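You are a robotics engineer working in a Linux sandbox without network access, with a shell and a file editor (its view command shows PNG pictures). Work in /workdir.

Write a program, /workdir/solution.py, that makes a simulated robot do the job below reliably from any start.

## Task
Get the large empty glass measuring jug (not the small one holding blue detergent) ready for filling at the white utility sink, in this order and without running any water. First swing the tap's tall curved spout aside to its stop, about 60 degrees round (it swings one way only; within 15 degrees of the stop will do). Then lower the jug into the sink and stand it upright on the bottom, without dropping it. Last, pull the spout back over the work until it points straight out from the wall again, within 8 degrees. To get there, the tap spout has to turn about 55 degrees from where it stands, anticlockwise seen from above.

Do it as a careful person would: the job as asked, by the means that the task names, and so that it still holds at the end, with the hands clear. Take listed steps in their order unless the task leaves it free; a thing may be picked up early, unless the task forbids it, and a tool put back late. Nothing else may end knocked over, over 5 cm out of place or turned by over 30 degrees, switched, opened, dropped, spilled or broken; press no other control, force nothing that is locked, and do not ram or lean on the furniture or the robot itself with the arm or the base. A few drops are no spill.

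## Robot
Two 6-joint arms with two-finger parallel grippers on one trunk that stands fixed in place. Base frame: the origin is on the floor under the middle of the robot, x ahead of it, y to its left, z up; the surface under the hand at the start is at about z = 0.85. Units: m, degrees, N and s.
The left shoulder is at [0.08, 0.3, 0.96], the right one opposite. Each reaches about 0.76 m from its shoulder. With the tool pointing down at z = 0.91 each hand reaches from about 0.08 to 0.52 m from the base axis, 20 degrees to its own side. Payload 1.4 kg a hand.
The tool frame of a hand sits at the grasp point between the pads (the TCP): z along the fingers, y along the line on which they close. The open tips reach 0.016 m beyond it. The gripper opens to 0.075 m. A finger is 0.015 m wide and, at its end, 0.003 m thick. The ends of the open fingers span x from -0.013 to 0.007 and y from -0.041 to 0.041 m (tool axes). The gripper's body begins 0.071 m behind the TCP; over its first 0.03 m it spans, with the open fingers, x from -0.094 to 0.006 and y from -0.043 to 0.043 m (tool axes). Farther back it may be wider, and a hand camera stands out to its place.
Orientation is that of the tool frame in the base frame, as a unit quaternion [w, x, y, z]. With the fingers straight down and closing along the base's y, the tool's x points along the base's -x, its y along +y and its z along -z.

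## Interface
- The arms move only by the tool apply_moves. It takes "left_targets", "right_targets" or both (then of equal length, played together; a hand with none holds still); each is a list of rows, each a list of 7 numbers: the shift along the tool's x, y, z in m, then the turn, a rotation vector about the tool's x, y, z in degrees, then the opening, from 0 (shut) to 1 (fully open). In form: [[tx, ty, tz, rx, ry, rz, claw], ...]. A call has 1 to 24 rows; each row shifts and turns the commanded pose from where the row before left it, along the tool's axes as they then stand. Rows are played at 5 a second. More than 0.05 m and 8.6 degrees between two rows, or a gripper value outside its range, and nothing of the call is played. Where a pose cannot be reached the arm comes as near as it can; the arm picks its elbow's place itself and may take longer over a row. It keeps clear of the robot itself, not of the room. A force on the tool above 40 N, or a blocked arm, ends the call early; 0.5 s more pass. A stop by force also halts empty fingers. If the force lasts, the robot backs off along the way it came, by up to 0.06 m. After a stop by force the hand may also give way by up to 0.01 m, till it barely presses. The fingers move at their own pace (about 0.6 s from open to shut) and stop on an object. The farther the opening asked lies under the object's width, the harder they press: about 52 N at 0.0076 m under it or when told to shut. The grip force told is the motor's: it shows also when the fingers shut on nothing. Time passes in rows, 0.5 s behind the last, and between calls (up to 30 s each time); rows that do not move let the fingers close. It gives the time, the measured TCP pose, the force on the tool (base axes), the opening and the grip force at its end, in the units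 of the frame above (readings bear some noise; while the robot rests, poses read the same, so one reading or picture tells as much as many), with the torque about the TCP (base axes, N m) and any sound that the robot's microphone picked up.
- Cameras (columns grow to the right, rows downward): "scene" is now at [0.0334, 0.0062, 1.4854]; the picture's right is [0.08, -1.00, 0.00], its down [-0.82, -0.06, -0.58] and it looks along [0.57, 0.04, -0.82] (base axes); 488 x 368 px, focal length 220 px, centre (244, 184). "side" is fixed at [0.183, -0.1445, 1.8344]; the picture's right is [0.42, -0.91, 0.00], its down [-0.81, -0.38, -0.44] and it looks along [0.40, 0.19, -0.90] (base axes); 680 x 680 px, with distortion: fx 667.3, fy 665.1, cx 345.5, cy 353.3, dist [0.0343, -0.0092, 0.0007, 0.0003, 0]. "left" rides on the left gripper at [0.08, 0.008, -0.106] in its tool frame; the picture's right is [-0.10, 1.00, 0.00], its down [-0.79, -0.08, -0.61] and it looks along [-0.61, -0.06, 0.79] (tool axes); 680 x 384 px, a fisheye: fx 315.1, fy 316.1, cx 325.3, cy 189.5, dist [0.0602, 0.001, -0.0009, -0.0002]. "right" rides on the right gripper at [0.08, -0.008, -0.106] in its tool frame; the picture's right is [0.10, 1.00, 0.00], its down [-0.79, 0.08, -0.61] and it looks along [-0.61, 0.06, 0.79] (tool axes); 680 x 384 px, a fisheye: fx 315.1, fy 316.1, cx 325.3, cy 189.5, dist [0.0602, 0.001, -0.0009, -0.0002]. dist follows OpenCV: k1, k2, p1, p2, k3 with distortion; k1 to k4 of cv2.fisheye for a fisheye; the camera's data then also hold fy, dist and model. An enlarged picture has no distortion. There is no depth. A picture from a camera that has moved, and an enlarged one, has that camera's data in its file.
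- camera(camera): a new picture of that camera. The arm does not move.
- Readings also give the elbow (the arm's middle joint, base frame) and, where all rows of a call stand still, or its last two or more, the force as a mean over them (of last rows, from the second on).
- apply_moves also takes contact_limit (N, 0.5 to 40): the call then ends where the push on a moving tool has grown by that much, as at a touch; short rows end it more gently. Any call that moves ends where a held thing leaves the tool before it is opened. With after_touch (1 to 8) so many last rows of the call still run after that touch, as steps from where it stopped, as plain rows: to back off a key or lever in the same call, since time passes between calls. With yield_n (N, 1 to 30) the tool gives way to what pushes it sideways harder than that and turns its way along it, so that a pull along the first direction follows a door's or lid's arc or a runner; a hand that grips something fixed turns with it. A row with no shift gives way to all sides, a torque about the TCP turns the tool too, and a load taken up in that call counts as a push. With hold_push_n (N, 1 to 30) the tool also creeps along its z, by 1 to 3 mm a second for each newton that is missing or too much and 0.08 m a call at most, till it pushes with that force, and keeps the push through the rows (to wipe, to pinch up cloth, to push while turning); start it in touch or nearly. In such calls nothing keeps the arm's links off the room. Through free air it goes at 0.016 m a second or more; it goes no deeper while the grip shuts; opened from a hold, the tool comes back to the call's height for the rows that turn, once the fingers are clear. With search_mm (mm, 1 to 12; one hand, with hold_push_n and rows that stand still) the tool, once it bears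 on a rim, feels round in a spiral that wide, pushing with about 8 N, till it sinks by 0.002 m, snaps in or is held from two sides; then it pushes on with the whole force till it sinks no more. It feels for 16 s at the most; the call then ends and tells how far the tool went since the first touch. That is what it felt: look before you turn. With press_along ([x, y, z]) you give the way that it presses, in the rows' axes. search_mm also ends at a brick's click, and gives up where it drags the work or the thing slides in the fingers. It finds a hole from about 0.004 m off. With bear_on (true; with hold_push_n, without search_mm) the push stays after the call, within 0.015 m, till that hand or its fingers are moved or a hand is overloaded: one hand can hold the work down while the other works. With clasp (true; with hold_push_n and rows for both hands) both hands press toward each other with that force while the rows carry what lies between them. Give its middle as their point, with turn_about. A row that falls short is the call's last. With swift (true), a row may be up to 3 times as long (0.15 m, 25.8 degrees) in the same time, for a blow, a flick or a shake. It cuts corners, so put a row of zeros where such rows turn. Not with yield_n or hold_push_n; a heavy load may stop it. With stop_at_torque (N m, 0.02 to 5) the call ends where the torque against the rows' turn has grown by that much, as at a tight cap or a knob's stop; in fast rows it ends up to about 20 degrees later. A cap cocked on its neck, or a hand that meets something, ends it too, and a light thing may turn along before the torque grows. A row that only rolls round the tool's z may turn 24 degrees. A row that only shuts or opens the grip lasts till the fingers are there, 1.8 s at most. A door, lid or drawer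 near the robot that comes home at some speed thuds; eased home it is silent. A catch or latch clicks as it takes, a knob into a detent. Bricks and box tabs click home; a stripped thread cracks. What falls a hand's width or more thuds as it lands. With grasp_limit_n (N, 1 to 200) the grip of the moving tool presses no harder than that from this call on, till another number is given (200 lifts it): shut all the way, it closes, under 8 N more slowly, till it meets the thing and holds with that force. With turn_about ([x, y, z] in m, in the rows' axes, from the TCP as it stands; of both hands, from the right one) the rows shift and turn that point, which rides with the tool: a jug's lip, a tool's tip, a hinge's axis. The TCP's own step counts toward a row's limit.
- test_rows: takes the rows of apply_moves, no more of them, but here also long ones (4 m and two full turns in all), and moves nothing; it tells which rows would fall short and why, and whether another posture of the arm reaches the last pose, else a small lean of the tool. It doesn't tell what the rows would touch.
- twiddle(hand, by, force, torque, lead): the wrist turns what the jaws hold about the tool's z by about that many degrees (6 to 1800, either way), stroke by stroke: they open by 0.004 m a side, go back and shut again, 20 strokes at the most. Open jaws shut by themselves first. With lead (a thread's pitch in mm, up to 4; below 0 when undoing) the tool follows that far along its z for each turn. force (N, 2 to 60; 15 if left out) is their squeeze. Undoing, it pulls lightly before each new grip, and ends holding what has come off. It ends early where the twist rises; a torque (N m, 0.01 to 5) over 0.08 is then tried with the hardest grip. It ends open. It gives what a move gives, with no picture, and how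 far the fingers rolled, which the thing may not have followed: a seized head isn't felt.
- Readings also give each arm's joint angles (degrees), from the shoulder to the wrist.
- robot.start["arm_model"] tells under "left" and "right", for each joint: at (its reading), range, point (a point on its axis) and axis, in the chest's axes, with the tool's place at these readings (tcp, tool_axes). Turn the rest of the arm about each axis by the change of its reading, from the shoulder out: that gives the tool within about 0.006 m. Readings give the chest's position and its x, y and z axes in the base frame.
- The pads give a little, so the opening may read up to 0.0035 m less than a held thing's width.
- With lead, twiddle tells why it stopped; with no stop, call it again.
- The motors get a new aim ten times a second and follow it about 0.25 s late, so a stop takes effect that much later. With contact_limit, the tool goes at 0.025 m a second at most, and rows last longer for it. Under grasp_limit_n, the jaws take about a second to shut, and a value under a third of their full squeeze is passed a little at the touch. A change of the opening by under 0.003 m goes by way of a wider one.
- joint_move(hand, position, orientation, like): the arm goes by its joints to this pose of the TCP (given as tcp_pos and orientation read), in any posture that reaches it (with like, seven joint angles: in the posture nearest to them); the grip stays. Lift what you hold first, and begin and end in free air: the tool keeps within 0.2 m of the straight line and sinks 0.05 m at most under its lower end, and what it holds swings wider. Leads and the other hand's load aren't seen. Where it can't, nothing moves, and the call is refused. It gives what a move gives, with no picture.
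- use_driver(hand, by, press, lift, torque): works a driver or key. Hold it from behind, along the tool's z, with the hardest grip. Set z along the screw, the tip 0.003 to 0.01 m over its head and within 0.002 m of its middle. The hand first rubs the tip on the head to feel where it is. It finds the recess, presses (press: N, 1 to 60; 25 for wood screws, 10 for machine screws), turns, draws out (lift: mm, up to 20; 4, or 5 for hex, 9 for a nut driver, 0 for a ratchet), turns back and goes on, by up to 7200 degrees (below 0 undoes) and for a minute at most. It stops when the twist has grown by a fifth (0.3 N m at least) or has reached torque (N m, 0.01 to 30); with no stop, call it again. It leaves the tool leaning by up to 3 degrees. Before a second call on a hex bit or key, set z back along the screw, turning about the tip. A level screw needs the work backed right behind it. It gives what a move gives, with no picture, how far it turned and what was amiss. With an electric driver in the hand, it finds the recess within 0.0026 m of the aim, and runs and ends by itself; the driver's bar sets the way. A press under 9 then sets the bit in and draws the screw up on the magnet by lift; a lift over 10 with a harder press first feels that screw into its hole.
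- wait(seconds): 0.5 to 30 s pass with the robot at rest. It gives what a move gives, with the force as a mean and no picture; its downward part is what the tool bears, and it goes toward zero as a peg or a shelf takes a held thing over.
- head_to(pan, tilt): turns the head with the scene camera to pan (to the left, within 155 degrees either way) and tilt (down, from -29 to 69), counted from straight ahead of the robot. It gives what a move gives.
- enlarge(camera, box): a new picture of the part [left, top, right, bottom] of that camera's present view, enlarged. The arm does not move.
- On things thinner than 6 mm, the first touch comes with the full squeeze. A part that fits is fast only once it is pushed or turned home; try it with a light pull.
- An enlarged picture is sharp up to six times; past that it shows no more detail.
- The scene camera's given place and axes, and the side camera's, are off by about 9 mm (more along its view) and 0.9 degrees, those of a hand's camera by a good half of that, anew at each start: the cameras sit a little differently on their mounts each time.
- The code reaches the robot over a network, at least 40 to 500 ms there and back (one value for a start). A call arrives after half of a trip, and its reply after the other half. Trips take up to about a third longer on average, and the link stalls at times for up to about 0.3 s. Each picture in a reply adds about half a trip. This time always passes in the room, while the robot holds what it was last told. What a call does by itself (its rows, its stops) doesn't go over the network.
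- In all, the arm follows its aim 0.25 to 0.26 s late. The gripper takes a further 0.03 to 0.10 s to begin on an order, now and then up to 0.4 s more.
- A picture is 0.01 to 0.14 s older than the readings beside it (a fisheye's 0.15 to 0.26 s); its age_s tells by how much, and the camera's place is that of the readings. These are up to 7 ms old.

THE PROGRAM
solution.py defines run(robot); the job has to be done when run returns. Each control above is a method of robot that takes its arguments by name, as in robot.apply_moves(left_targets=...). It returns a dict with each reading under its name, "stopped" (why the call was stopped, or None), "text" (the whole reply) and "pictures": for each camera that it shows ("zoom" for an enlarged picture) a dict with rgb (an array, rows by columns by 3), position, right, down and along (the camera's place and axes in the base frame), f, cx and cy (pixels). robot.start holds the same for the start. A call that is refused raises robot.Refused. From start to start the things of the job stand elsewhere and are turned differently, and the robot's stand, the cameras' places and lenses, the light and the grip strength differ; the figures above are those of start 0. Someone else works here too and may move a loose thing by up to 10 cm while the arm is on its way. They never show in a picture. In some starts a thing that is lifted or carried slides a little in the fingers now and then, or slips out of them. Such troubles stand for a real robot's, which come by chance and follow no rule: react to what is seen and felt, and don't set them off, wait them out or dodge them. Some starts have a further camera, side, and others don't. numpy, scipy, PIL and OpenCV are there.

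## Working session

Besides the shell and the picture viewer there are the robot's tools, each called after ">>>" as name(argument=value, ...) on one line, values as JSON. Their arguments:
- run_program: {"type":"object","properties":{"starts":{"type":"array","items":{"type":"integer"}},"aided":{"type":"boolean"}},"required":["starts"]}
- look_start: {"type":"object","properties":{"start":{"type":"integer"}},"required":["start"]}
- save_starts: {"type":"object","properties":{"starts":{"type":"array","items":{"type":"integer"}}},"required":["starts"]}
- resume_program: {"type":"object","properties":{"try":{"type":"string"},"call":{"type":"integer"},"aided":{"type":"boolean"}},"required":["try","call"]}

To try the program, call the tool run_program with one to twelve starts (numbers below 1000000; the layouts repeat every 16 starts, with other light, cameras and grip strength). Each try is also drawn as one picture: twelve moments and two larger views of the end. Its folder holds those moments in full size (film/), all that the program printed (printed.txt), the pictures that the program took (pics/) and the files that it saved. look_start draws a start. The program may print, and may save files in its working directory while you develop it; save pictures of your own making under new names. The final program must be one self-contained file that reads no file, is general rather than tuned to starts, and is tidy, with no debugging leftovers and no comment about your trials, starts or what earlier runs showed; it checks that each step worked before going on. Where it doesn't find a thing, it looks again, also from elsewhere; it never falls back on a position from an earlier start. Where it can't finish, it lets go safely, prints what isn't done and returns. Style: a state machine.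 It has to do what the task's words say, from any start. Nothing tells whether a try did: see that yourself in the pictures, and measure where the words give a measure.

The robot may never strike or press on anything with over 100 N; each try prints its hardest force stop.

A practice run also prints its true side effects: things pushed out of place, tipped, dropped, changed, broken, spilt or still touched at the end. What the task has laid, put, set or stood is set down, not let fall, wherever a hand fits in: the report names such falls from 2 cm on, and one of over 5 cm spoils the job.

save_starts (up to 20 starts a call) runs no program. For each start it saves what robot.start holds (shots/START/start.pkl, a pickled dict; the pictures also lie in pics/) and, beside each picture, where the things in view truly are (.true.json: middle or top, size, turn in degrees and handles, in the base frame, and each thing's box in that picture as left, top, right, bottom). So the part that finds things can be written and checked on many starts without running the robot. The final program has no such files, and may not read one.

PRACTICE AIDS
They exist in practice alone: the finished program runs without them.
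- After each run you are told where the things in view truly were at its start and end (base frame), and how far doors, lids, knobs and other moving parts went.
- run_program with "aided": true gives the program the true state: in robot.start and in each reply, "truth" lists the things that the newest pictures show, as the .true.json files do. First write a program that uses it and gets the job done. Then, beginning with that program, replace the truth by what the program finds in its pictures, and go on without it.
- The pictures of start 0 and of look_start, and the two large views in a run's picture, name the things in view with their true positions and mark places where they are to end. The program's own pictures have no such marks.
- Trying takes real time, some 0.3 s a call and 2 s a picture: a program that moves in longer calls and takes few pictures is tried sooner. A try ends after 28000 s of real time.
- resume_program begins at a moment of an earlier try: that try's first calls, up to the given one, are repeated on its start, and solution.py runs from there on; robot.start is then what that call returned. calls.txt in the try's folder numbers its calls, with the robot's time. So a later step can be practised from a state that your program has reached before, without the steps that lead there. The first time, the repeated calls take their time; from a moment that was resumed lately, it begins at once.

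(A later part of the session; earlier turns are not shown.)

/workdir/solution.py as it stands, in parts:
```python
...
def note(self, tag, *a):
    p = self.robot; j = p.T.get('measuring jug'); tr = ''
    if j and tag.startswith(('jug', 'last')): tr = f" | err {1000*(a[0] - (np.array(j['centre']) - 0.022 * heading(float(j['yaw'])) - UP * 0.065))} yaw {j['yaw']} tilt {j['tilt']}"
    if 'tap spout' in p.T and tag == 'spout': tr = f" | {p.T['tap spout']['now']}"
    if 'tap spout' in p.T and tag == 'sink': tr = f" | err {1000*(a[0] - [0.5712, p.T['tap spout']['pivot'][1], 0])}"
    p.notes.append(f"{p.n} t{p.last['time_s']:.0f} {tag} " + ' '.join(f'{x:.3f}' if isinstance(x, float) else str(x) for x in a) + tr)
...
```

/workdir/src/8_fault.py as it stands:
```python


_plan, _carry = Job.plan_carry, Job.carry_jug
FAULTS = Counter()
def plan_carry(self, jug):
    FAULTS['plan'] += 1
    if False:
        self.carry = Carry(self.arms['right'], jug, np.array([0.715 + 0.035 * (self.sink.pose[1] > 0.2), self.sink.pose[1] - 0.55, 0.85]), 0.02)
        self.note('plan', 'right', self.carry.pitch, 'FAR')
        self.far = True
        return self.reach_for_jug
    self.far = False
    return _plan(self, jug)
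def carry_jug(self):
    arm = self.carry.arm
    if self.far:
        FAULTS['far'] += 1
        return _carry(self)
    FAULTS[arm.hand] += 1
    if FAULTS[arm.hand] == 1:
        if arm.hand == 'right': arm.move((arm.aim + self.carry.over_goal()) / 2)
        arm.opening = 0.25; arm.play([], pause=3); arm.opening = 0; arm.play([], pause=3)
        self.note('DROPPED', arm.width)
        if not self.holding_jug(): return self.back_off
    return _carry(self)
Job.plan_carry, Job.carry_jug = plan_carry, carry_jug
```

View /tmp/m.png

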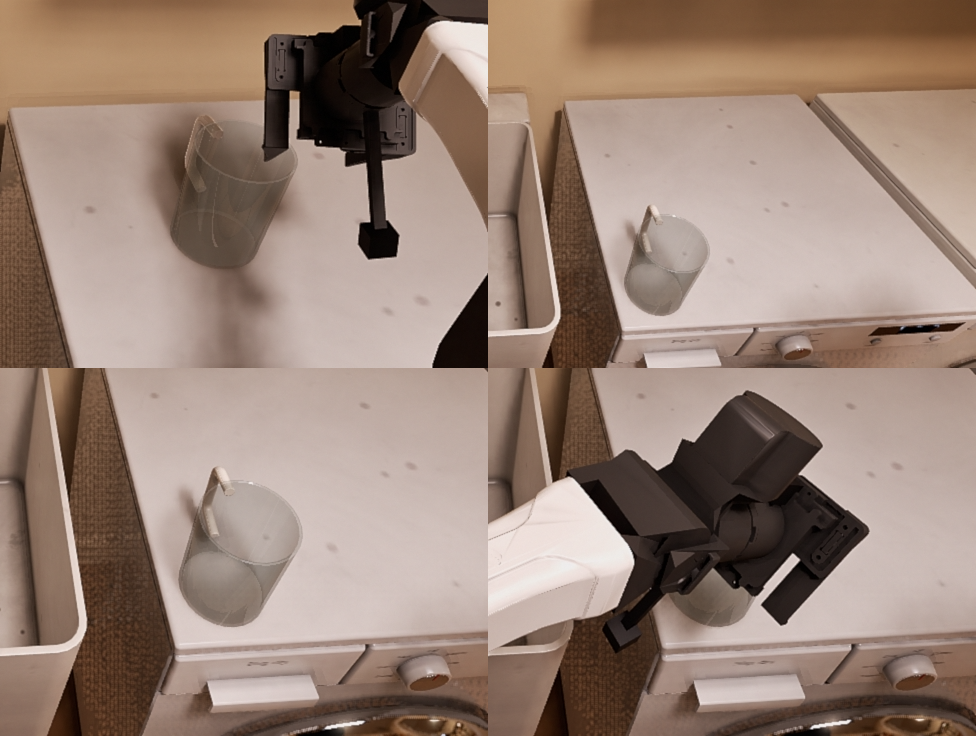

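```bash
cd /workdir && mv src/8_fault.py dev/8_fault.py && cat > build.sh <<'EOF'
#!/bin/bash
cd /workdir && cat src/[1-4]*.py | grep -v 'self\.note(' > solution.py && python3 -c "import solution" && awk 'length > 120 {print FILENAME": "FNR}' solution.py
EOF
chmod +x build.sh && ./build.sh; wc -l solution.py; python3 -m pyflakes solution.py 2>&1 | head; python3 - <<'EOF'
import re,ast
s=open('/workdir/solution.py').read()
names=set(re.findall(r'def (\w+)',s))|{n.id for a in ast.parse(s).body if isinstance(a,ast.Assign) for t in a.targets for n in ast.walk(t) if isinstance(n,ast.Name)}
print([n for n in names if len(re.findall(r'\b'+n+r'\b',s))<2])
EOF
sed -n '/^# -* the job/,$p' solution.py
```

```text
883 solution.py
python3.13: No module named pyflakes
[]
# ---------------------------------------------------------------- the job

HEAD_POSES = [(-3, 42), (-28, 50), (22, 50)]
SINK_SEEN, SPOUT_SEEN, JUG_SEEN, JUG_GLIMPSED = 0.55, 0.35, 0.45, 0.35
ASIDE_AIM, ASIDE, ASIDE_ENOUGH = 59.0, 49.0, 46.5
BACK, BACK_ENOUGH = 4.5, 7.0
SPOUT_GRIP_Z, SPOUT_PITCH, SPOUT_HELD = 1.089, 103.0, 0.018
DEEP_GRIP, BAD_GRIP = 0.014, 0.017
HAND_OVER = [WORKTOP_FRONT + 0.061, WORKTOP_LEFT - 0.061, WORKTOP_Z]
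FILLING_PLACE = [0.075, 0.0, BASIN_Z]
STEPS = ("swing the spout aside", "stand the jug in the sink", "pull the spout back")


class Job:
    """A state machine: each state is a method that returns the next one, or None at the end."""

    MOST_VISITS = 10

    def __init__(self, robot):
        self.robot, self.head = robot, Head(robot)
        self.arms = {hand: Arm(robot, hand) for hand in ("right", "left")}
        self.visits, self.steps_done = Counter(), 0
        self.sink = self.carry = None
        self.spout_depth = 0.008

    def run(self):
        state = self.clear_the_view
        while state:
            name = state.__name__
            self.visits[name] += 1
            try:
                state = state() if self.visits[name] <= self.MOST_VISITS else self.give_up(f"{name} keeps failing")
            except self.robot.Refused as refusal:
                state = self.give_up(f"the robot refused a call in {name}: {refusal}")

    # -- getting ready

    def clear_the_view(self):
        for arm in self.arms.values():
            if not arm.withdraw():
                return self.give_up(f"the {arm.hand} arm is blocked")
        return self.find_sink

    def find_sink(self):
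        """Views from differently turned heads tell the sink's place from the camera's own misalignment."""
        for pose in HEAD_POSES:
            self.head.turn(*pose)
            rough = rough_sink(self.head.plain)
            basin = rough.at([0, 0, 0.8])
            views = [self.head.close_up(basin, 1.1), self.worktop_view(rough)]
            tap_view = self.tap_view(rough)
            for pan, tilt in ((28, 66), (-30, 27)):
                self.head.turn(round(float(bearing(basin))) + pan, tilt)
                views.append(self.head.close_up(basin, 1.2))
            sink, mount, share = fit_sink(rough, views, tap_view)
            if share > SINK_SEEN:
                self.sink, self.head.mount = sink, mount
                return self.spout_aside
        return self.give_up("the sink was not found")

    def worktop_view(self, sink):
        return self.head.close_up(sink.at([0.0, WORKTOP_LEFT - 0.25, 0.88]), 0.9)

    def tap_view(self, sink):
        return self.head.close_up(sink.at([0.23, -0.06, 1.06]), 0.65)

    # -- the spout

    def look_at_spout(self):
        for pose in HEAD_POSES:
            self.head.turn(*pose)
            swing, share = fit_swing(self.tap_view(self.sink), self.sink)
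            if share > SPOUT_SEEN:
                return swing
        return None

    def at_outlet(self, arm, swing, depth=0.0):
        return arm.pose_at(self.sink.outlet(swing, SPOUT_GRIP_Z), SPOUT_PITCH) + shift(depth)

    def stroke_spout(self, start, end):
        """Grip the spout's outlet, lead it toward `end` and let go. If it slips out, the next grip is deeper."""
        arm = min(self.arms.values(), key=lambda arm: max(self.at_outlet(arm, swing)[RADIUS] for swing in (0, 56)))
        outlet = self.at_outlet(arm, start)
        grip, arm.opening = within_reach(outlet + shift(self.spout_depth)), 0.9
        if arm.move(grip + shift(-0.3, pitch=-30), grip + shift(-0.08)) and arm.move(grip, step=0.015):
            arm.grip(0, grasp_limit_n=20)
            self.lead_spout(arm, start, end, grip[RADIUS] - outlet[RADIUS])
            if arm.width < SPOUT_HELD:
                self.spout_depth = min(self.spout_depth + 0.005, 0.023)
            arm.move(np.r_[arm.measured[:2], SPOUT_GRIP_Z, SPOUT_PITCH])
        arm.grip(0.8, grasp_limit_n=200)
        arm.move(arm.aim + shift(-0.1), arm.aim + shift(-0.3, pitch=-30))
        arm.park()

    def lead_spout(self, arm, swing, end, depth):
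        """Step along the arc from where the hand really is, keeping the lead that the soft joints need."""
        way, stalls = np.sign(end - swing), 0
        while way * (end - swing) > 1.5 and stalls < 2 and arm.width > SPOUT_HELD:
            lead = np.clip((arm.aim - arm.measured) * [1, 0, 0.7, 0], [-7, 0, -0.03, 0], [7, 0, 0.03, 0])
            if not arm.move(self.at_outlet(arm, swing + way * min(7, way * (end - swing)), depth) + lead, step=0.012):
                return
            before, swing = swing, self.sink.swing_at(arm.frame(arm.measured - shift(depth))[0])
            stalls += way * (swing - before) < 1

    def spout_aside(self):
        swing, strokes = self.look_at_spout(), self.visits["spout_aside"] - 1
        if swing is None:
            return self.give_up("the spout was not found")
        if swing >= (ASIDE if strokes < 2 else ASIDE_ENOUGH):
            print(f"The spout stands {swing:.0f} degrees aside.")
            self.steps_done = 1
            return self.find_jug
        self.stroke_spout(swing, ASIDE_AIM)
        return self.spout_aside

    def spout_back(self):
        """The spout trails the hand, so a further stroke aims a little past straight out."""
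        swing, strokes = self.look_at_spout(), self.visits["spout_back"] - 1
        if swing is None:
            return self.give_up("the spout was not found")
        if abs(swing) <= (BACK if strokes < 2 else BACK_ENOUGH):
            print(f"The spout is back, {abs(swing):.0f} degrees from straight out. The job is done.")
            return None
        self.stroke_spout(swing, -np.sign(swing) * min(2 * strokes, 4))
        return self.spout_back

    # -- the jug

    def look_for_jug(self, view, places):
        """The jug among these places, confirmed in a closer view, or None."""
        foot, share = fit_jug(view, places)
        if share < JUG_GLIMPSED:
            return None
        view = self.head.close_up(foot + UP * JUG_HEIGHT / 2, 0.5)
        foot, share = fit_jug(view, around(foot, 0.02, 0.004))
        return Jug(foot, handle_direction(view, foot)) if share > JUG_SEEN else None

    def look_in_basin(self):
        return self.look_for_jug(self.head.close_up(self.sink.at([0, 0, 0.6]), 0.7), self.sink.basin_places())

    def find_jug(self):
        for pose in HEAD_POSES:
            self.head.turn(*pose)
            jug = self.look_for_jug(self.worktop_view(self.sink), self.sink.worktop_places())
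            if jug:
                return self.plan_carry(jug)
        return self.check_jug

    def plan_carry(self, jug):
        """Straight into the sink if the left hand can hold the jug well, else to the corner first."""
        corner = self.sink.at(HAND_OVER)
        direct = Carry(self.arms["left"], jug, self.sink.at(FILLING_PLACE), 0.045)
        relay = Carry(self.arms["right"], jug, corner, 0.02)
        gain = np.linalg.norm(jug.foot - BASES["left"]) - np.linalg.norm(corner - BASES["left"])
        self.carry = direct if direct.possible and (direct.pitch <= 58 or gain < 0.015) else relay
        return self.reach_for_jug if self.carry.possible else self.give_up("the jug stands out of reach")

    def reach_for_jug(self):
        """The hand is not quite where it reads, so its own camera corrects the aim on the way."""
        carry, arm = self.carry, self.carry.arm
        arm.opening = OPEN
        if not arm.move(carry.lookout()):
            return self.back_off
        error, share = jug_from_hand(arm.view(), arm.read_frame[0], carry.foot)
        if share > JUG_SEEN and np.linalg.norm(error) < 0.025:
            carry.hand_error = 0.75 * error
        hover = carry.hover()
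        return self.last_look if arm.move(hover + shift(-0.02, 0.03), hover) else self.back_off

    def last_look(self):
        """The jug may have been moved while the hand was on its way."""
        foot, arm = self.carry.foot, self.carry.arm
        in_sight, share = jug_in_place(self.head.close_up(foot + UP * JUG_HEIGHT / 2, 0.5), foot)
        if in_sight < 0.1:
            still_there = jug_from_hand(arm.view(), arm.read_frame[0], foot)[1] > 0.25
        else:
            still_there = share > JUG_SEEN
        return self.grip_jug if still_there else self.back_off

    def holding_jug(self):
        return self.carry.arm.opening == 0 and self.carry.arm.width > 0.002

    def grip_jug(self):
        arm, pinch = self.carry.arm, self.carry.pinch(self.carry.foot)
        if not arm.move(pinch, step=0.01) or arm.measured[HEIGHT] > pinch[HEIGHT] + 0.016:
            return self.back_off
        arm.settle(pinch)
        arm.grip(0)
        if arm.width > DEEP_GRIP:
            arm.grip(0.55)
            arm.settle(pinch + shift(height=0.005))
            arm.grip(0)
        if not self.holding_jug() or arm.width > BAD_GRIP:
            arm.grip(0.6)
            return self.back_off
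        self.carry.gripped_at = arm.measured
        return self.lift_jug

    def lift_jug(self):
        carry, arm = self.carry, self.carry.arm
        arm.move(arm.aim + shift(-0.005, 0.025, 1.5), carry.lifted(), step=0.012)
        for _ in range(3):
            missing = carry.gripped_at[HEIGHT] + carry.clearance - arm.measured[HEIGHT]
            if not self.holding_jug():
                return self.back_off
            if missing < 0.006:
                return self.carry_jug
            arm.move(arm.aim + shift(-0.003, missing + 0.002), step=0.012)
        return self.put_jug_back

    def carry_jug(self):
        carry, arm = self.carry, self.carry.arm
        arrived = arm.move(carry.over_goal() + shift(height=arm.aim[HEIGHT] - carry.lifted()[HEIGHT]), step=0.025)
        if not self.holding_jug():
            return self.back_off
        return self.set_jug_down if arrived else self.put_jug_back

    def stand_jug(self, foot):
        """Lower the held jug till it stands there and let go. False if it meets something higher up."""
        arm, pose = self.carry.arm, self.carry.pinch(foot)
        pose[HEIGHT] = self.carry.gripped_at[HEIGHT] + foot[2] - self.carry.foot[2]
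        pose[PITCH] += self.carry.droop(pose)[PITCH]
        if arm.aim[HEIGHT] > pose[HEIGHT] + 0.1 and not arm.move(pose + shift(height=0.05), step=0.025):
            return False
        arm.move(pose + shift(height=0.005), step=0.008)
        stalls = 0
        for _ in range(8):
            before = arm.measured[HEIGHT]
            arm.move(arm.aim + shift(height=-0.01), step=0.005)
            above = arm.measured[HEIGHT] - pose[HEIGHT]
            stalls = stalls + 1 if before - arm.measured[HEIGHT] < 0.003 else 0
            if not self.holding_jug() or stalls > (0 if above < 0.005 else 1):
                break
        if above > 0.03 or not self.holding_jug():
            return False
        arm.move(np.r_[arm.aim[:2], arm.measured[HEIGHT] - 0.004, self.carry.pitch])
        arm.grip(0.6)
        arm.move(arm.aim + shift(height=0.05), step=0.012)
        return True

    def set_jug_down(self):
        if not self.stand_jug(self.carry.goal):
            return self.put_jug_back if self.holding_jug() else self.back_off
        self.carry.arm.withdraw()
        return self.check_jug if self.carry.goal[2] == BASIN_Z else self.find_jug

    def return_jug(self):
        """Stand the held jug where it was taken from."""
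        carry, arm = self.carry, self.carry.arm
        arm.move(arm.aim + shift(height=carry.lifted()[HEIGHT] - arm.aim[HEIGHT]), carry.lifted(), step=0.02)
        self.stand_jug(carry.foot)

    def put_jug_back(self):
        print("The jug cannot be taken to its place; putting it back.")
        self.return_jug()
        return self.give_up("the jug cannot be set down") if self.holding_jug() else self.back_off

    def back_off(self):
        print("The hand has no hold of the jug; looking for it again.")
        self.carry.arm.withdraw()
        return self.find_jug

    def check_jug(self):
        for pose in HEAD_POSES:
            self.head.turn(*pose)
            if self.look_in_basin():
                print("The jug stands upright in the sink.")
                self.steps_done, self.carry = 2, None
                return self.spout_back
        if self.visits["check_jug"] < 2:
            return self.find_jug
        return self.give_up("no upright jug is seen on the worktop or in the sink")

    # -- when it cannot go on

    def give_up(self, reason):
        """Open the fingers only once the jug is lowered onto something, and clear the hands."""
        try:
            if self.carry and self.holding_jug():
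                self.return_jug()
            for arm in self.arms.values():
                arm.grip(max(arm.opening, 0.6))
                arm.withdraw()
        except self.robot.Refused as refusal:
            print(f"The hands could not be cleared: {refusal}")
        print(f"Stopped: {reason}. Not done: {', '.join(STEPS[self.steps_done:])}.")


def run(robot):
    Job(robot).run()
```

```bash
cd /workdir && ./build.sh && wc -l solution.py && python3 -c "import ast;ast.parse(open('solution.py').read())" && grep -n "truth\|open(\|note(" solution.py | head; ls runs | tail -5
```

```text
883 solution.py
013_start68
013_start77
014_start68
014_start74
014_start77
```

```bash
cd /workdir && sed -n 1,450p solution.py
```

```text
"""Make the large measuring jug ready for filling at the utility sink.

The spout is swung aside, the jug is stood on the bottom of the sink and the spout is pulled back. Everything is
found by fitting outlines to the pictures. The jug is carried by a pinch on its rim; only the left arm reaches down
into the sink, so the right one first brings the jug to the worktop's near corner where that is needed.
"""
from collections import Counter, namedtuple

import cv2
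import numpy as np
from scipy.spatial.transform import Rotation

# ---------------------------------------------------------------- geometry

UP = np.array([0.0, 0.0, 1.0])


def unit(v):
    return v / (np.linalg.norm(v, axis=-1, keepdims=True) + 1e-12)


def heading(degrees):
    """Level unit vector(s) at this angle from the base's x."""
    a = np.radians(degrees)
    return np.stack([np.cos(a), np.sin(a), np.zeros_like(a)], -1)


def bearing(v):
    return np.degrees(np.arctan2(v[..., 1], v[..., 0]))


def turned(rotation_vector):
    return Rotation.from_rotvec(np.asarray(rotation_vector, float), degrees=True).as_matrix()


def grid(*axes):
    return np.stack(np.meshgrid(*axes, indexing="ij"), -1).reshape(-1, len(axes))


def curve(corners, count):
    """An outline: evenly spaced points and tangents. Seen from above, the brighter side is on the right."""
    corners = np.asarray(corners, float)
    run = np.r_[0, np.cumsum(np.linalg.norm(np.diff(corners, axis=0), axis=1))]
    at = (np.arange(count) + 0.5) * run[-1] / count
    ahead, behind = (np.stack([np.interp(at + d, run, c) for c in corners.T], -1) for d in (5e-4, -5e-4))
    return (ahead + behind) / 2, unit(ahead - behind)


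def joined(*outlines):
    return tuple(np.concatenate(part, -2) for part in zip(*outlines))


def tube(spine, radius, eye):
    """Both silhouettes of a tube, brighter outside."""
    points, tangents = spine
    side = radius * unit(np.cross(tangents, eye - points))
    return joined((points + side, tangents), (points - side, -tangents))


# ---------------------------------------------------------------- edges in pictures

class View:
    """A picture with its camera and its edges."""

    BINS = 16

    def __init__(self, picture, mount=np.zeros(6)):
        self.rgb = np.asarray(picture["rgb"])
        self.size = np.array(self.rgb.shape[1::-1])
        self.told_eye = np.array(picture["position"], float)
        self.told_axes = np.array([picture[k] for k in ("right", "down", "along")], float)
        self.focal = np.array([picture["f"], picture.get("fy", picture["f"])], float)
        self.centre = np.array([picture["cx"], picture["cy"]], float) - 0.5
        self.fisheye = picture["dist"] if picture.get("model") == "fisheye" else None
        self.mounted(mount)
        log = cv2.GaussianBlur(np.log(self.rgb.astype(np.float32) + 25), (0, 0), 1.0)
        self.slopes = [cv2.Sobel(log, -1, dx, 1 - dx, scale=1 / 8) for dx in (1, 0)]
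        self.steepness = np.sqrt((self.slopes[0] ** 2 + self.slopes[1] ** 2).mean(-1))
        self.grain = 0.003 + 1.5 * float(np.percentile(self.steepness, 35))

    def mounted(self, error):
        """Correct the camera's place by a shift and a turn in its own axes."""
        self.eye = self.told_eye + error[:3] @ self.told_axes
        self.axes = turned(error[3:]) @ self.told_axes
        return self

    def leaning(self, pivot, turn):
        """Correct the camera's place by a turn about a point."""
        self.eye = pivot + turned(turn) @ (self.told_eye - pivot)
        self.axes = self.told_axes @ turned(turn).T
        return self

    def project(self, points):
        local = (points - self.eye) @ self.axes.T
        flat, depth = local[..., :2], local[..., 2:]
        if self.fisheye is None:
            return self.centre + self.focal * flat / np.maximum(depth, 1e-3)
        angle = np.arctan2(np.linalg.norm(flat, axis=-1, keepdims=True), depth)
        bent = angle * (1 + sum(k * angle ** (2 * i + 2) for i, k in enumerate(self.fisheye)))
        return self.centre + self.focal * unit(flat) * bent

    def pixels_per_metre(self, points):
        return self.focal[0] / np.maximum((points - self.eye) @ self.axes[2], 0.05)

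    def trace(self, outline):
        """Pixels and normals of an outline; the normals point to the side that should be brighter."""
        points, tangents = outline
        pixels = self.project(points)
        along = unit(self.project(points + 1e-3 * tangents) - pixels)
        return pixels, along[..., ::-1] * [-1, 1]

    def shows(self, pixels):
        return np.all((pixels >= 2) & (pixels < self.size - 3), -1)

    @staticmethod
    def sample(image, pixels):
        at = pixels.astype(np.float32)
        return cv2.remap(image, at[..., 0], at[..., 1], cv2.INTER_LINEAR, borderMode=cv2.BORDER_REPLICATE)

    def edge(self, sx, sy, nx, ny, reverse):
        """Strength and worth (0 to 1) of an edge across a normal; `reverse` weighs one that darkens along it."""
        across, along = sx * nx + sy * ny, sx * ny - sy * nx
        strength = np.maximum(np.sqrt((across ** 2).mean(-1)) - 1.5 * np.sqrt((along ** 2).mean(-1)), 0)
        return strength, np.where(across.sum(-1) > 0, 1.0, reverse) / (1 + (self.grain / (strength + 1e-6)) ** 2)

    def survey(self, outline, slack, reverse):
        """Score many placings of an outline at once, allowing `slack` pixels."""
        disc = cv2.getStructuringElement(cv2.MORPH_ELLIPSE, (2 * slack + 1,) * 2)
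        maps = []
        for nx, ny, _ in heading(np.arange(self.BINS) * 360 / self.BINS).astype(np.float32):
            worth = self.edge(*self.slopes, nx, ny, reverse)[1].astype(np.float32)
            maps.append(cv2.GaussianBlur(cv2.dilate(worth, disc), (0, 0), 0.5 * slack))
        pixels, normals = self.trace(outline)
        bins = np.rint(bearing(normals) * self.BINS / 360).astype(int) % self.BINS
        at = np.clip(np.rint(pixels), 0, self.size - 1).astype(int)
        return np.where(self.shows(pixels), np.array(maps)[bins, at[..., 1], at[..., 0]], 0.25).mean(-1)

    def nearest_edges(self, pixels, normals, reach):
        """For each point: the offset along its normal to the likeliest edge, and that edge's worth."""
        offsets = np.arange(-reach - 0.5, reach + 0.6, 0.5)
        line = pixels[:, None] + offsets[:, None] * normals[:, None]
        side = normals[:, None, ::-1] * [-1, 1]
        sx, sy = (np.mean([self.sample(s, line + k * side) for k in (-1.5, 0, 1.5)], 0) for s in self.slopes)
        strength, worth = self.edge(sx, sy, normals[:, :1, None], normals[:, 1:, None], 0.4)
        before, here, after = strength[:, :-2], strength[:, 1:-1], strength[:, 2:]
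        worth = worth[:, 1:-1] * ((here >= before) & (here > after))
        best = np.argmax(worth * here ** 0.2 * np.exp(-0.7 * (offsets[1:-1] / reach) ** 2), 1)
        pick = np.arange(len(pixels)), best
        fine = 0.25 * (before - after)[pick] / np.minimum((before - 2 * here + after)[pick], -1e-9)
        return offsets[1:-1][best] + np.clip(fine, -0.25, 0.25), worth[pick] * self.shows(pixels)


def fit(sketch, guess, spread, reaches, prior=None):
    """Pull a model onto the pictures' edges.

    sketch(x) lists pairs of a view and an outline. Returns x and, for each pair, the share of the outline
    that lies on an edge.
    """
    def traced(x):
        return [(view, *view.trace(outline)) for view, outline in sketch(x)]

    x, spread = np.array(guess, float), np.array(spread, float)
    prior = x.copy() if prior is None else prior
    for reach in reaches:
        now = traced(x)
        offset, worth = np.concatenate([view.nearest_edges(p, n, reach) for view, p, n in now], 1)
        pixels, normals = (np.concatenate([entry[i] for entry in now]) for i in (1, 2))
        moved = [np.concatenate([p for _, p, _ in traced(x + 0.01 * step)]) for step in np.diag(spread)]
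        slope = np.stack([((p - pixels) * normals).sum(1) / 0.01 for p in moved], 1)
        move, scale = np.zeros(len(x)), float(reach)
        for _ in range(5):
            weight = 0.25 * worth / (1 + ((offset - slope @ move) / scale) ** 2) ** 2
            move = np.linalg.solve(slope.T * weight @ slope + np.eye(len(x)),
                                   slope.T @ (weight * offset) + (prior - x) / spread)
            scale = max(0.6 * scale, 0.3 * reach, 1.2)
        x += move * spread
    return x, [view.nearest_edges(p, n, 1.5)[1].sum() / max(view.shows(p).sum(), 0.6 * len(p))
               for view, p, n in traced(x)]


# ---------------------------------------------------------------- the shapes of things

WORKTOP_Z, RIM_Z, BASIN_Z = 0.85, 0.86, 0.55
WORKTOP_FRONT, WORKTOP_BACK, WORKTOP_LEFT = -0.2417, 0.327, -0.370
SINK_HALF = np.array([0.2447, 0.28])
SPOUT_PIVOT, SPOUT_REACH, SPOUT_RADIUS, SPOUT_BEND_Z = 0.3018, 0.19, 0.0112, 1.1137
JUG_RADIUS, JUG_FOOT_RADIUS, JUG_HEIGHT = 0.05, 0.045, 0.13
HANDLE = np.array([[0.052, 0.112], [0.078, 0.109], [0.086, 0.1], [0.086, 0.047], [0.078, 0.039], [0.052, 0.034]])


def rounded_box(half, radius, z):
    arcs = [np.r_[(half - radius) * sign, z] + radius * heading(90 * i + np.linspace(0, 90, 6))
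            for i, sign in enumerate([(1, 1), (-1, 1), (-1, -1), (1, -1)])]
    return np.vstack(arcs + [arcs[0][:1]])


FURNITURE = joined(
    curve(rounded_box(SINK_HALF - 0.0084, 0.0273, RIM_Z), 70),
    curve(rounded_box(SINK_HALF, 0.0357, RIM_Z)[18:4:-1], 60),
    curve([[0.26, 0.277, RIM_Z], [0.3513, 0.277, RIM_Z], [0.3513, -0.277, RIM_Z], [0.26, -0.277, RIM_Z]], 30),
    curve([0.0304, 0, BASIN_Z + 0.002] + 0.0453 * heading(np.linspace(0, 360, 40)), 24),
    curve([[WORKTOP_FRONT, -0.8, WORKTOP_Z], [WORKTOP_FRONT, WORKTOP_LEFT, WORKTOP_Z],
           [WORKTOP_BACK, WORKTOP_LEFT, WORKTOP_Z], [WORKTOP_BACK, -0.8, WORKTOP_Z]], 60))


class Sink:
    """The sink's frame: the origin is on the floor under the basin's middle, x points to the wall."""

    def __init__(self, x, y, yaw):
        self.pose = np.array([x, y, yaw], float)
        self.origin, self.axes = np.array([x, y, 0.0]), turned(yaw * UP).T

    def at(self, local):
        return self.origin + np.asarray(local, float) @ self.axes

    def place(self, outline):
        return self.at(outline[0]), outline[1] @ self.axes

    def outlet(self, swing, z):
        return self.at([SPOUT_PIVOT, 0, z] + SPOUT_REACH * heading(180.0 + swing))

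    def swing_at(self, point):
        return bearing([SPOUT_PIVOT, 0, 0] - (point - self.origin) @ self.axes.T)

    def spout(self, swing):
        """Centre line of the spout, swung this many degrees from straight out."""
        out, bend = heading(180.0 + swing), np.radians(np.linspace(0, 180, 25))[:, None]
        arc = SPOUT_REACH / 2 * (out * (1 - np.cos(bend)) + UP * np.sin(bend)) + UP * SPOUT_BEND_Z
        spine = np.vstack([UP * 0.96, arc, out * SPOUT_REACH + UP * 1.063]) + [SPOUT_PIVOT, 0, 0]
        return self.place(curve(spine, 80))

    def worktop_places(self):
        return self.at(grid(np.arange(WORKTOP_FRONT, WORKTOP_BACK, 0.006),
                            np.arange(WORKTOP_LEFT, WORKTOP_LEFT - 0.6, -0.006), [WORKTOP_Z]))

    def basin_places(self):
        return self.at(grid(np.arange(-0.17, 0.18, 0.005), np.arange(-0.2, 0.21, 0.005), [BASIN_Z]))


def jug_outline(foot, eye, count):
    """Outline of an upright jug, or of many: the rim, the sides and the near edge of the foot."""
    foot = np.asarray(foot, float)[..., None, :]
    facing = bearing(eye - foot)
    half = np.degrees(np.arccos(np.minimum(JUG_RADIUS / np.linalg.norm((eye - foot)[..., :2], axis=-1), 1)))
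    span = np.linspace(-0.92, 0.92, count)

    def wall(angles, share):
        radius = JUG_FOOT_RADIUS + share * (JUG_RADIUS - JUG_FOOT_RADIUS)
        return foot + radius * heading(angles) + share * JUG_HEIGHT * UP

    def arc(angles, share, way):
        return wall(angles, share), way * heading(angles + 90)

    def side(way):
        points = wall(facing + way * half, np.linspace(0.06, 0.94, 3 * count // 4)[:, None])
        return points, way * unit(np.gradient(points, axis=-2))

    return joined(arc(facing + 180 + span * (180 - half), 1, 1), arc(facing + span * half, 1, -1),
                  side(1), side(-1), arc(facing + span * half, 0, 1))


# ---------------------------------------------------------------- finding things

MOUNT_SPREAD = [0.004, 0.004, 0.007, 0.5, 0.5, 0.5]
Jug = namedtuple("Jug", "foot handle")


def rough_sink(view):
    """The sink's likeliest pose anywhere in front of the robot."""
    places = grid(np.arange(0.4, 0.75, 0.01), np.arange(-0.35, 0.55, 0.01), [0.0])
    found = []
    for yaw in range(-15, 16, 3):
        points, tangents = Sink(0, 0, yaw).place(FURNITURE)
        scores = view.survey((points + places[:, None], tangents), 2, 0.2)
        found.append((scores.max(), *places[scores.argmax(), :2], yaw))
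    return Sink(*max(found)[1:])


def fit_sink(rough, views, tap_view):
    """Fit the sink's pose and the head camera's mounting together. Returns both and how well they fit."""
    def sketch(x, views):
        return [(view.mounted(x[3:9]), Sink(*x[:3]).place(FURNITURE)) for view in views]

    def with_spout(x):
        spout = tube(Sink(*x[:3]).spout(x[9]), SPOUT_RADIUS, tap_view.mounted(x[3:9]).eye)
        return sketch(x, views) + [(tap_view, spout)]

    spread, prior = [0.1, 0.1, 5] + MOUNT_SPREAD + [10], np.r_[rough.pose, np.zeros(7)]
    x, _ = fit(lambda x: sketch(x, views[:2]), prior, spread, (8, 6, 4, 3))
    x, _ = fit(lambda x: sketch(x, views), x, spread, (8, 6, 4, 3, 2), prior)
    x[9] = prior[9] = rough_swing(tap_view.mounted(x[3:9]), Sink(*x[:3]))
    x, shares = fit(with_spout, x, spread, (4, 3, 2, 2), prior)
    return Sink(*x[:3]), x[3:9], np.mean(shares)


def against_wall(spine, eye):
    """Which points of the spout's silhouette have no other part of the spout in front of them or behind."""
    sights = unit(tube(spine, SPOUT_RADIUS, eye)[0] - eye)
    return np.linalg.norm(np.cross(sights[:, None], spine[0] - eye), axis=-1).min(1) > 0.9 * SPOUT_RADIUS


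def rough_swing(view, sink):
    """The angle at which the spout's silhouette lies on edges and covers what glitters against the plain wall."""
    glitter = cv2.GaussianBlur(view.steepness ** 2 / (view.steepness ** 2 + (4 * view.grain) ** 2), (0, 0), 1.0)

    def score(swing):
        spine, cover = sink.spout(swing), np.zeros(glitter.shape, np.uint8)
        for (u, v), scale in zip(view.project(spine[0]), view.pixels_per_metre(spine[0])):
            cv2.circle(cover, (int(16 * u), int(16 * v)), int(16 * SPOUT_RADIUS * scale), 1, -1, shift=4)
        worth = view.nearest_edges(*view.trace(tube(spine, SPOUT_RADIUS, view.eye)), 1.5)[1]
        return (worth[against_wall(spine, view.eye)] - 0.3).sum() + 0.05 * (glitter[cover > 0] - 0.4).sum()

    return max(np.arange(-12.0, 69.0, 0.5), key=score)


def fit_swing(view, sink):
    """The spout's angle from straight out, and how well its outline fits."""
    def sketch(x):
        points, tangents = tube(sink.spout(x[0]), SPOUT_RADIUS, view.eye)
        return [(view, (points[seen], tangents[seen]))]

    guess = rough_swing(view, sink)
    seen = against_wall(sink.spout(guess), view.eye)
    (swing,), (share,) = fit(sketch, [guess], [3], (3, 2, 2))
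    return swing, share


def holds_blue(view, foot):
    body = foot + np.linspace(0.01, 0.05, 9)[None, :, None] * UP
    red, _, blue = np.median(view.sample(view.rgb, view.project(body))[0], 0)
    return blue + 10 > 1.4 * (red + 10)


def likely_places(view, places, slack):
    """The few places, well apart, where the jug's outline finds most edges."""
    scores = view.survey(jug_outline(places, view.eye, 16), slack, 0.3)
    for _ in range(4):
        best = places[scores.argmax()]
        scores[np.linalg.norm(places - best, axis=1) < 0.015] = 0
        yield best


def fit_jug(view, places):
    """The foot of the empty jug that fits best among these places, and how well it fits."""
    found = [fit(lambda x: [(view, jug_outline(x, view.eye, 32))], guess, [0.02, 0.02, 0.002], (4, 3, 2))
             for guess in likely_places(view, places, 2)]
    return max(((foot, 0 if holds_blue(view, foot) else share) for foot, (share,) in found), key=lambda f: f[1])


def jug_from_hand(view, tcp, foot):
    """How far from `foot` the hand's camera finds the jug, across its line of sight, and how well that fits."""
    def sketch(x):
        return [(view.leaning(tcp, x[3:]), jug_outline(foot + x[:3], view.eye, 32))]

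    guesses = list(likely_places(view, around(foot, 0.024, 0.004, np.arange(-0.02, 0.021, 0.004)), 4))
    x, (share,) = max((fit(sketch, np.r_[guess - foot, 0, 0, 0], [0.008] * 3 + [2.5, 2.5, 0.5], (10, 7, 5, 3, 2),
                           np.zeros(6)) for guess in guesses), key=lambda f: f[1])
    sight = unit(foot + JUG_HEIGHT * UP - view.told_eye)
    return x[:3] - (x[:3] @ sight) * sight, share


def jug_in_place(view, foot):
    """How much of the jug's outline the dark hand leaves in sight, and the share of that which is there."""
    pixels, normals = view.trace(jug_outline(foot, view.eye, 32))
    beside = view.sample(view.rgb, pixels + np.array([-5, 0, 5])[:, None, None] * normals).max(-1)
    in_sight = beside.min(0) > 0.45 * np.percentile(view.rgb.max(-1), 75)
    return in_sight.mean(), view.nearest_edges(pixels, normals, 2)[1][in_sight].sum() / max(in_sight.sum(), 1)


def handle_direction(view, foot):
    angles = np.arange(0.0, 360.0, 3.0)
    spines = [curve(foot + HANDLE[:, :1] * heading(angle) + HANDLE[:, 1:] * UP, 24) for angle in angles]
    points, tangents = tube(tuple(map(np.array, zip(*spines))), 0.0065, view.eye)
    return angles[view.survey((points, -tangents), 1, 0.6).argmax()]


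def around(point, span, step, heights=(0.0,)):
    shifts = np.arange(-span, span + step / 2, step)
    return point + grid(shifts, shifts, heights)


class Head:
    """The head and its camera."""

    def __init__(self, robot):
        self.robot, self.pose, self.plain, self.mount = robot, None, None, np.zeros(6)

    def turn(self, pan, tilt):
        if self.pose != (pan, tilt):
            self.robot.head_to(pan=pan, tilt=tilt)
            self.pose = (pan, tilt)
            self.plain = View(self.robot.camera(camera="scene")["pictures"]["scene"])

    def close_up(self, point, width):
        """An enlarged view, about `width` metres across at the point."""
        size = self.plain.size
        half = size / 2 * np.clip(width * self.plain.pixels_per_metre(point) / size[0], 1 / 6, 0.9)
        middle = np.clip(self.plain.project(point), half, size - half)
        box = [int(round(edge)) for edge in np.r_[middle - half, middle + half]]
        return View(self.robot.enlarge(camera="scene", box=box)["pictures"]["zoom"], self.mount)


# ---------------------------------------------------------------- the arms

# An arm's pose is (bearing, radius, height, pitch): the hand points away from the arm's own base axis, pitched
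# up from straight down, and the fingers close level.
BEARING, RADIUS, HEIGHT, PITCH = range(4)
BASES = {"left": np.array([0.06, 0.3, 0.0]), "right": np.array([0.06, -0.3, 0.0])}
PARKS = {"left": np.array([0.0, 0.22, 1.1, 40.0]), "right": np.array([-70.0, 0.28, 1.1, 40.0])}
UPPER_ARM, FOREARM, SHOULDER, HAND = 0.264, 0.252, (0.02, 0.96), (0.24, 0.044)
CLEAR_Z, OPEN = 1.07, 0.95


def shift(radius=0.0, height=0.0, pitch=0.0):
    return np.array([0.0, radius, height, pitch])


def reachable(pose, spare):
    """Whether the wrist gets there with `spare` metres in hand and without bending to its limit."""
    sin, cos = np.sin(np.radians(pose[PITCH])), np.cos(np.radians(pose[PITCH]))
    out = pose[RADIUS] - SHOULDER[0] - HAND[0] * sin + HAND[1] * cos
    up = pose[HEIGHT] - SHOULDER[1] + HAND[0] * cos + HAND[1] * sin
    span = np.hypot(out, up)
    if span > UPPER_ARM + FOREARM - spare:
        return False
    bend = np.arccos(min((span ** 2 + FOREARM ** 2 - UPPER_ARM ** 2) / (2 * span * FOREARM), 1))
    return np.degrees(np.arctan2(up, out) - bend) < pose[PITCH] + 10 - 150 * spare


def within_reach(pose):
    pose = np.array(pose, float)
    while pose[RADIUS] > 0.2 and not reachable(pose, 0.004):
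        pose[RADIUS] -= 0.001
    return pose


def pitched_to_reach(pose):
    pose = np.array(pose, float)
    while pose[PITCH] < 100 and not reachable(pose, 0.012):
        pose[PITCH] += 1
    return pose


class Arm:
    """One arm. It keeps track of the commanded pose, from which the robot counts its rows."""

    def __init__(self, robot, hand):
        self.robot, self.hand, self.base = robot, hand, BASES[hand]
        self.reply, self.opening = robot.start, 1.0
        self.take_up_reading()
```

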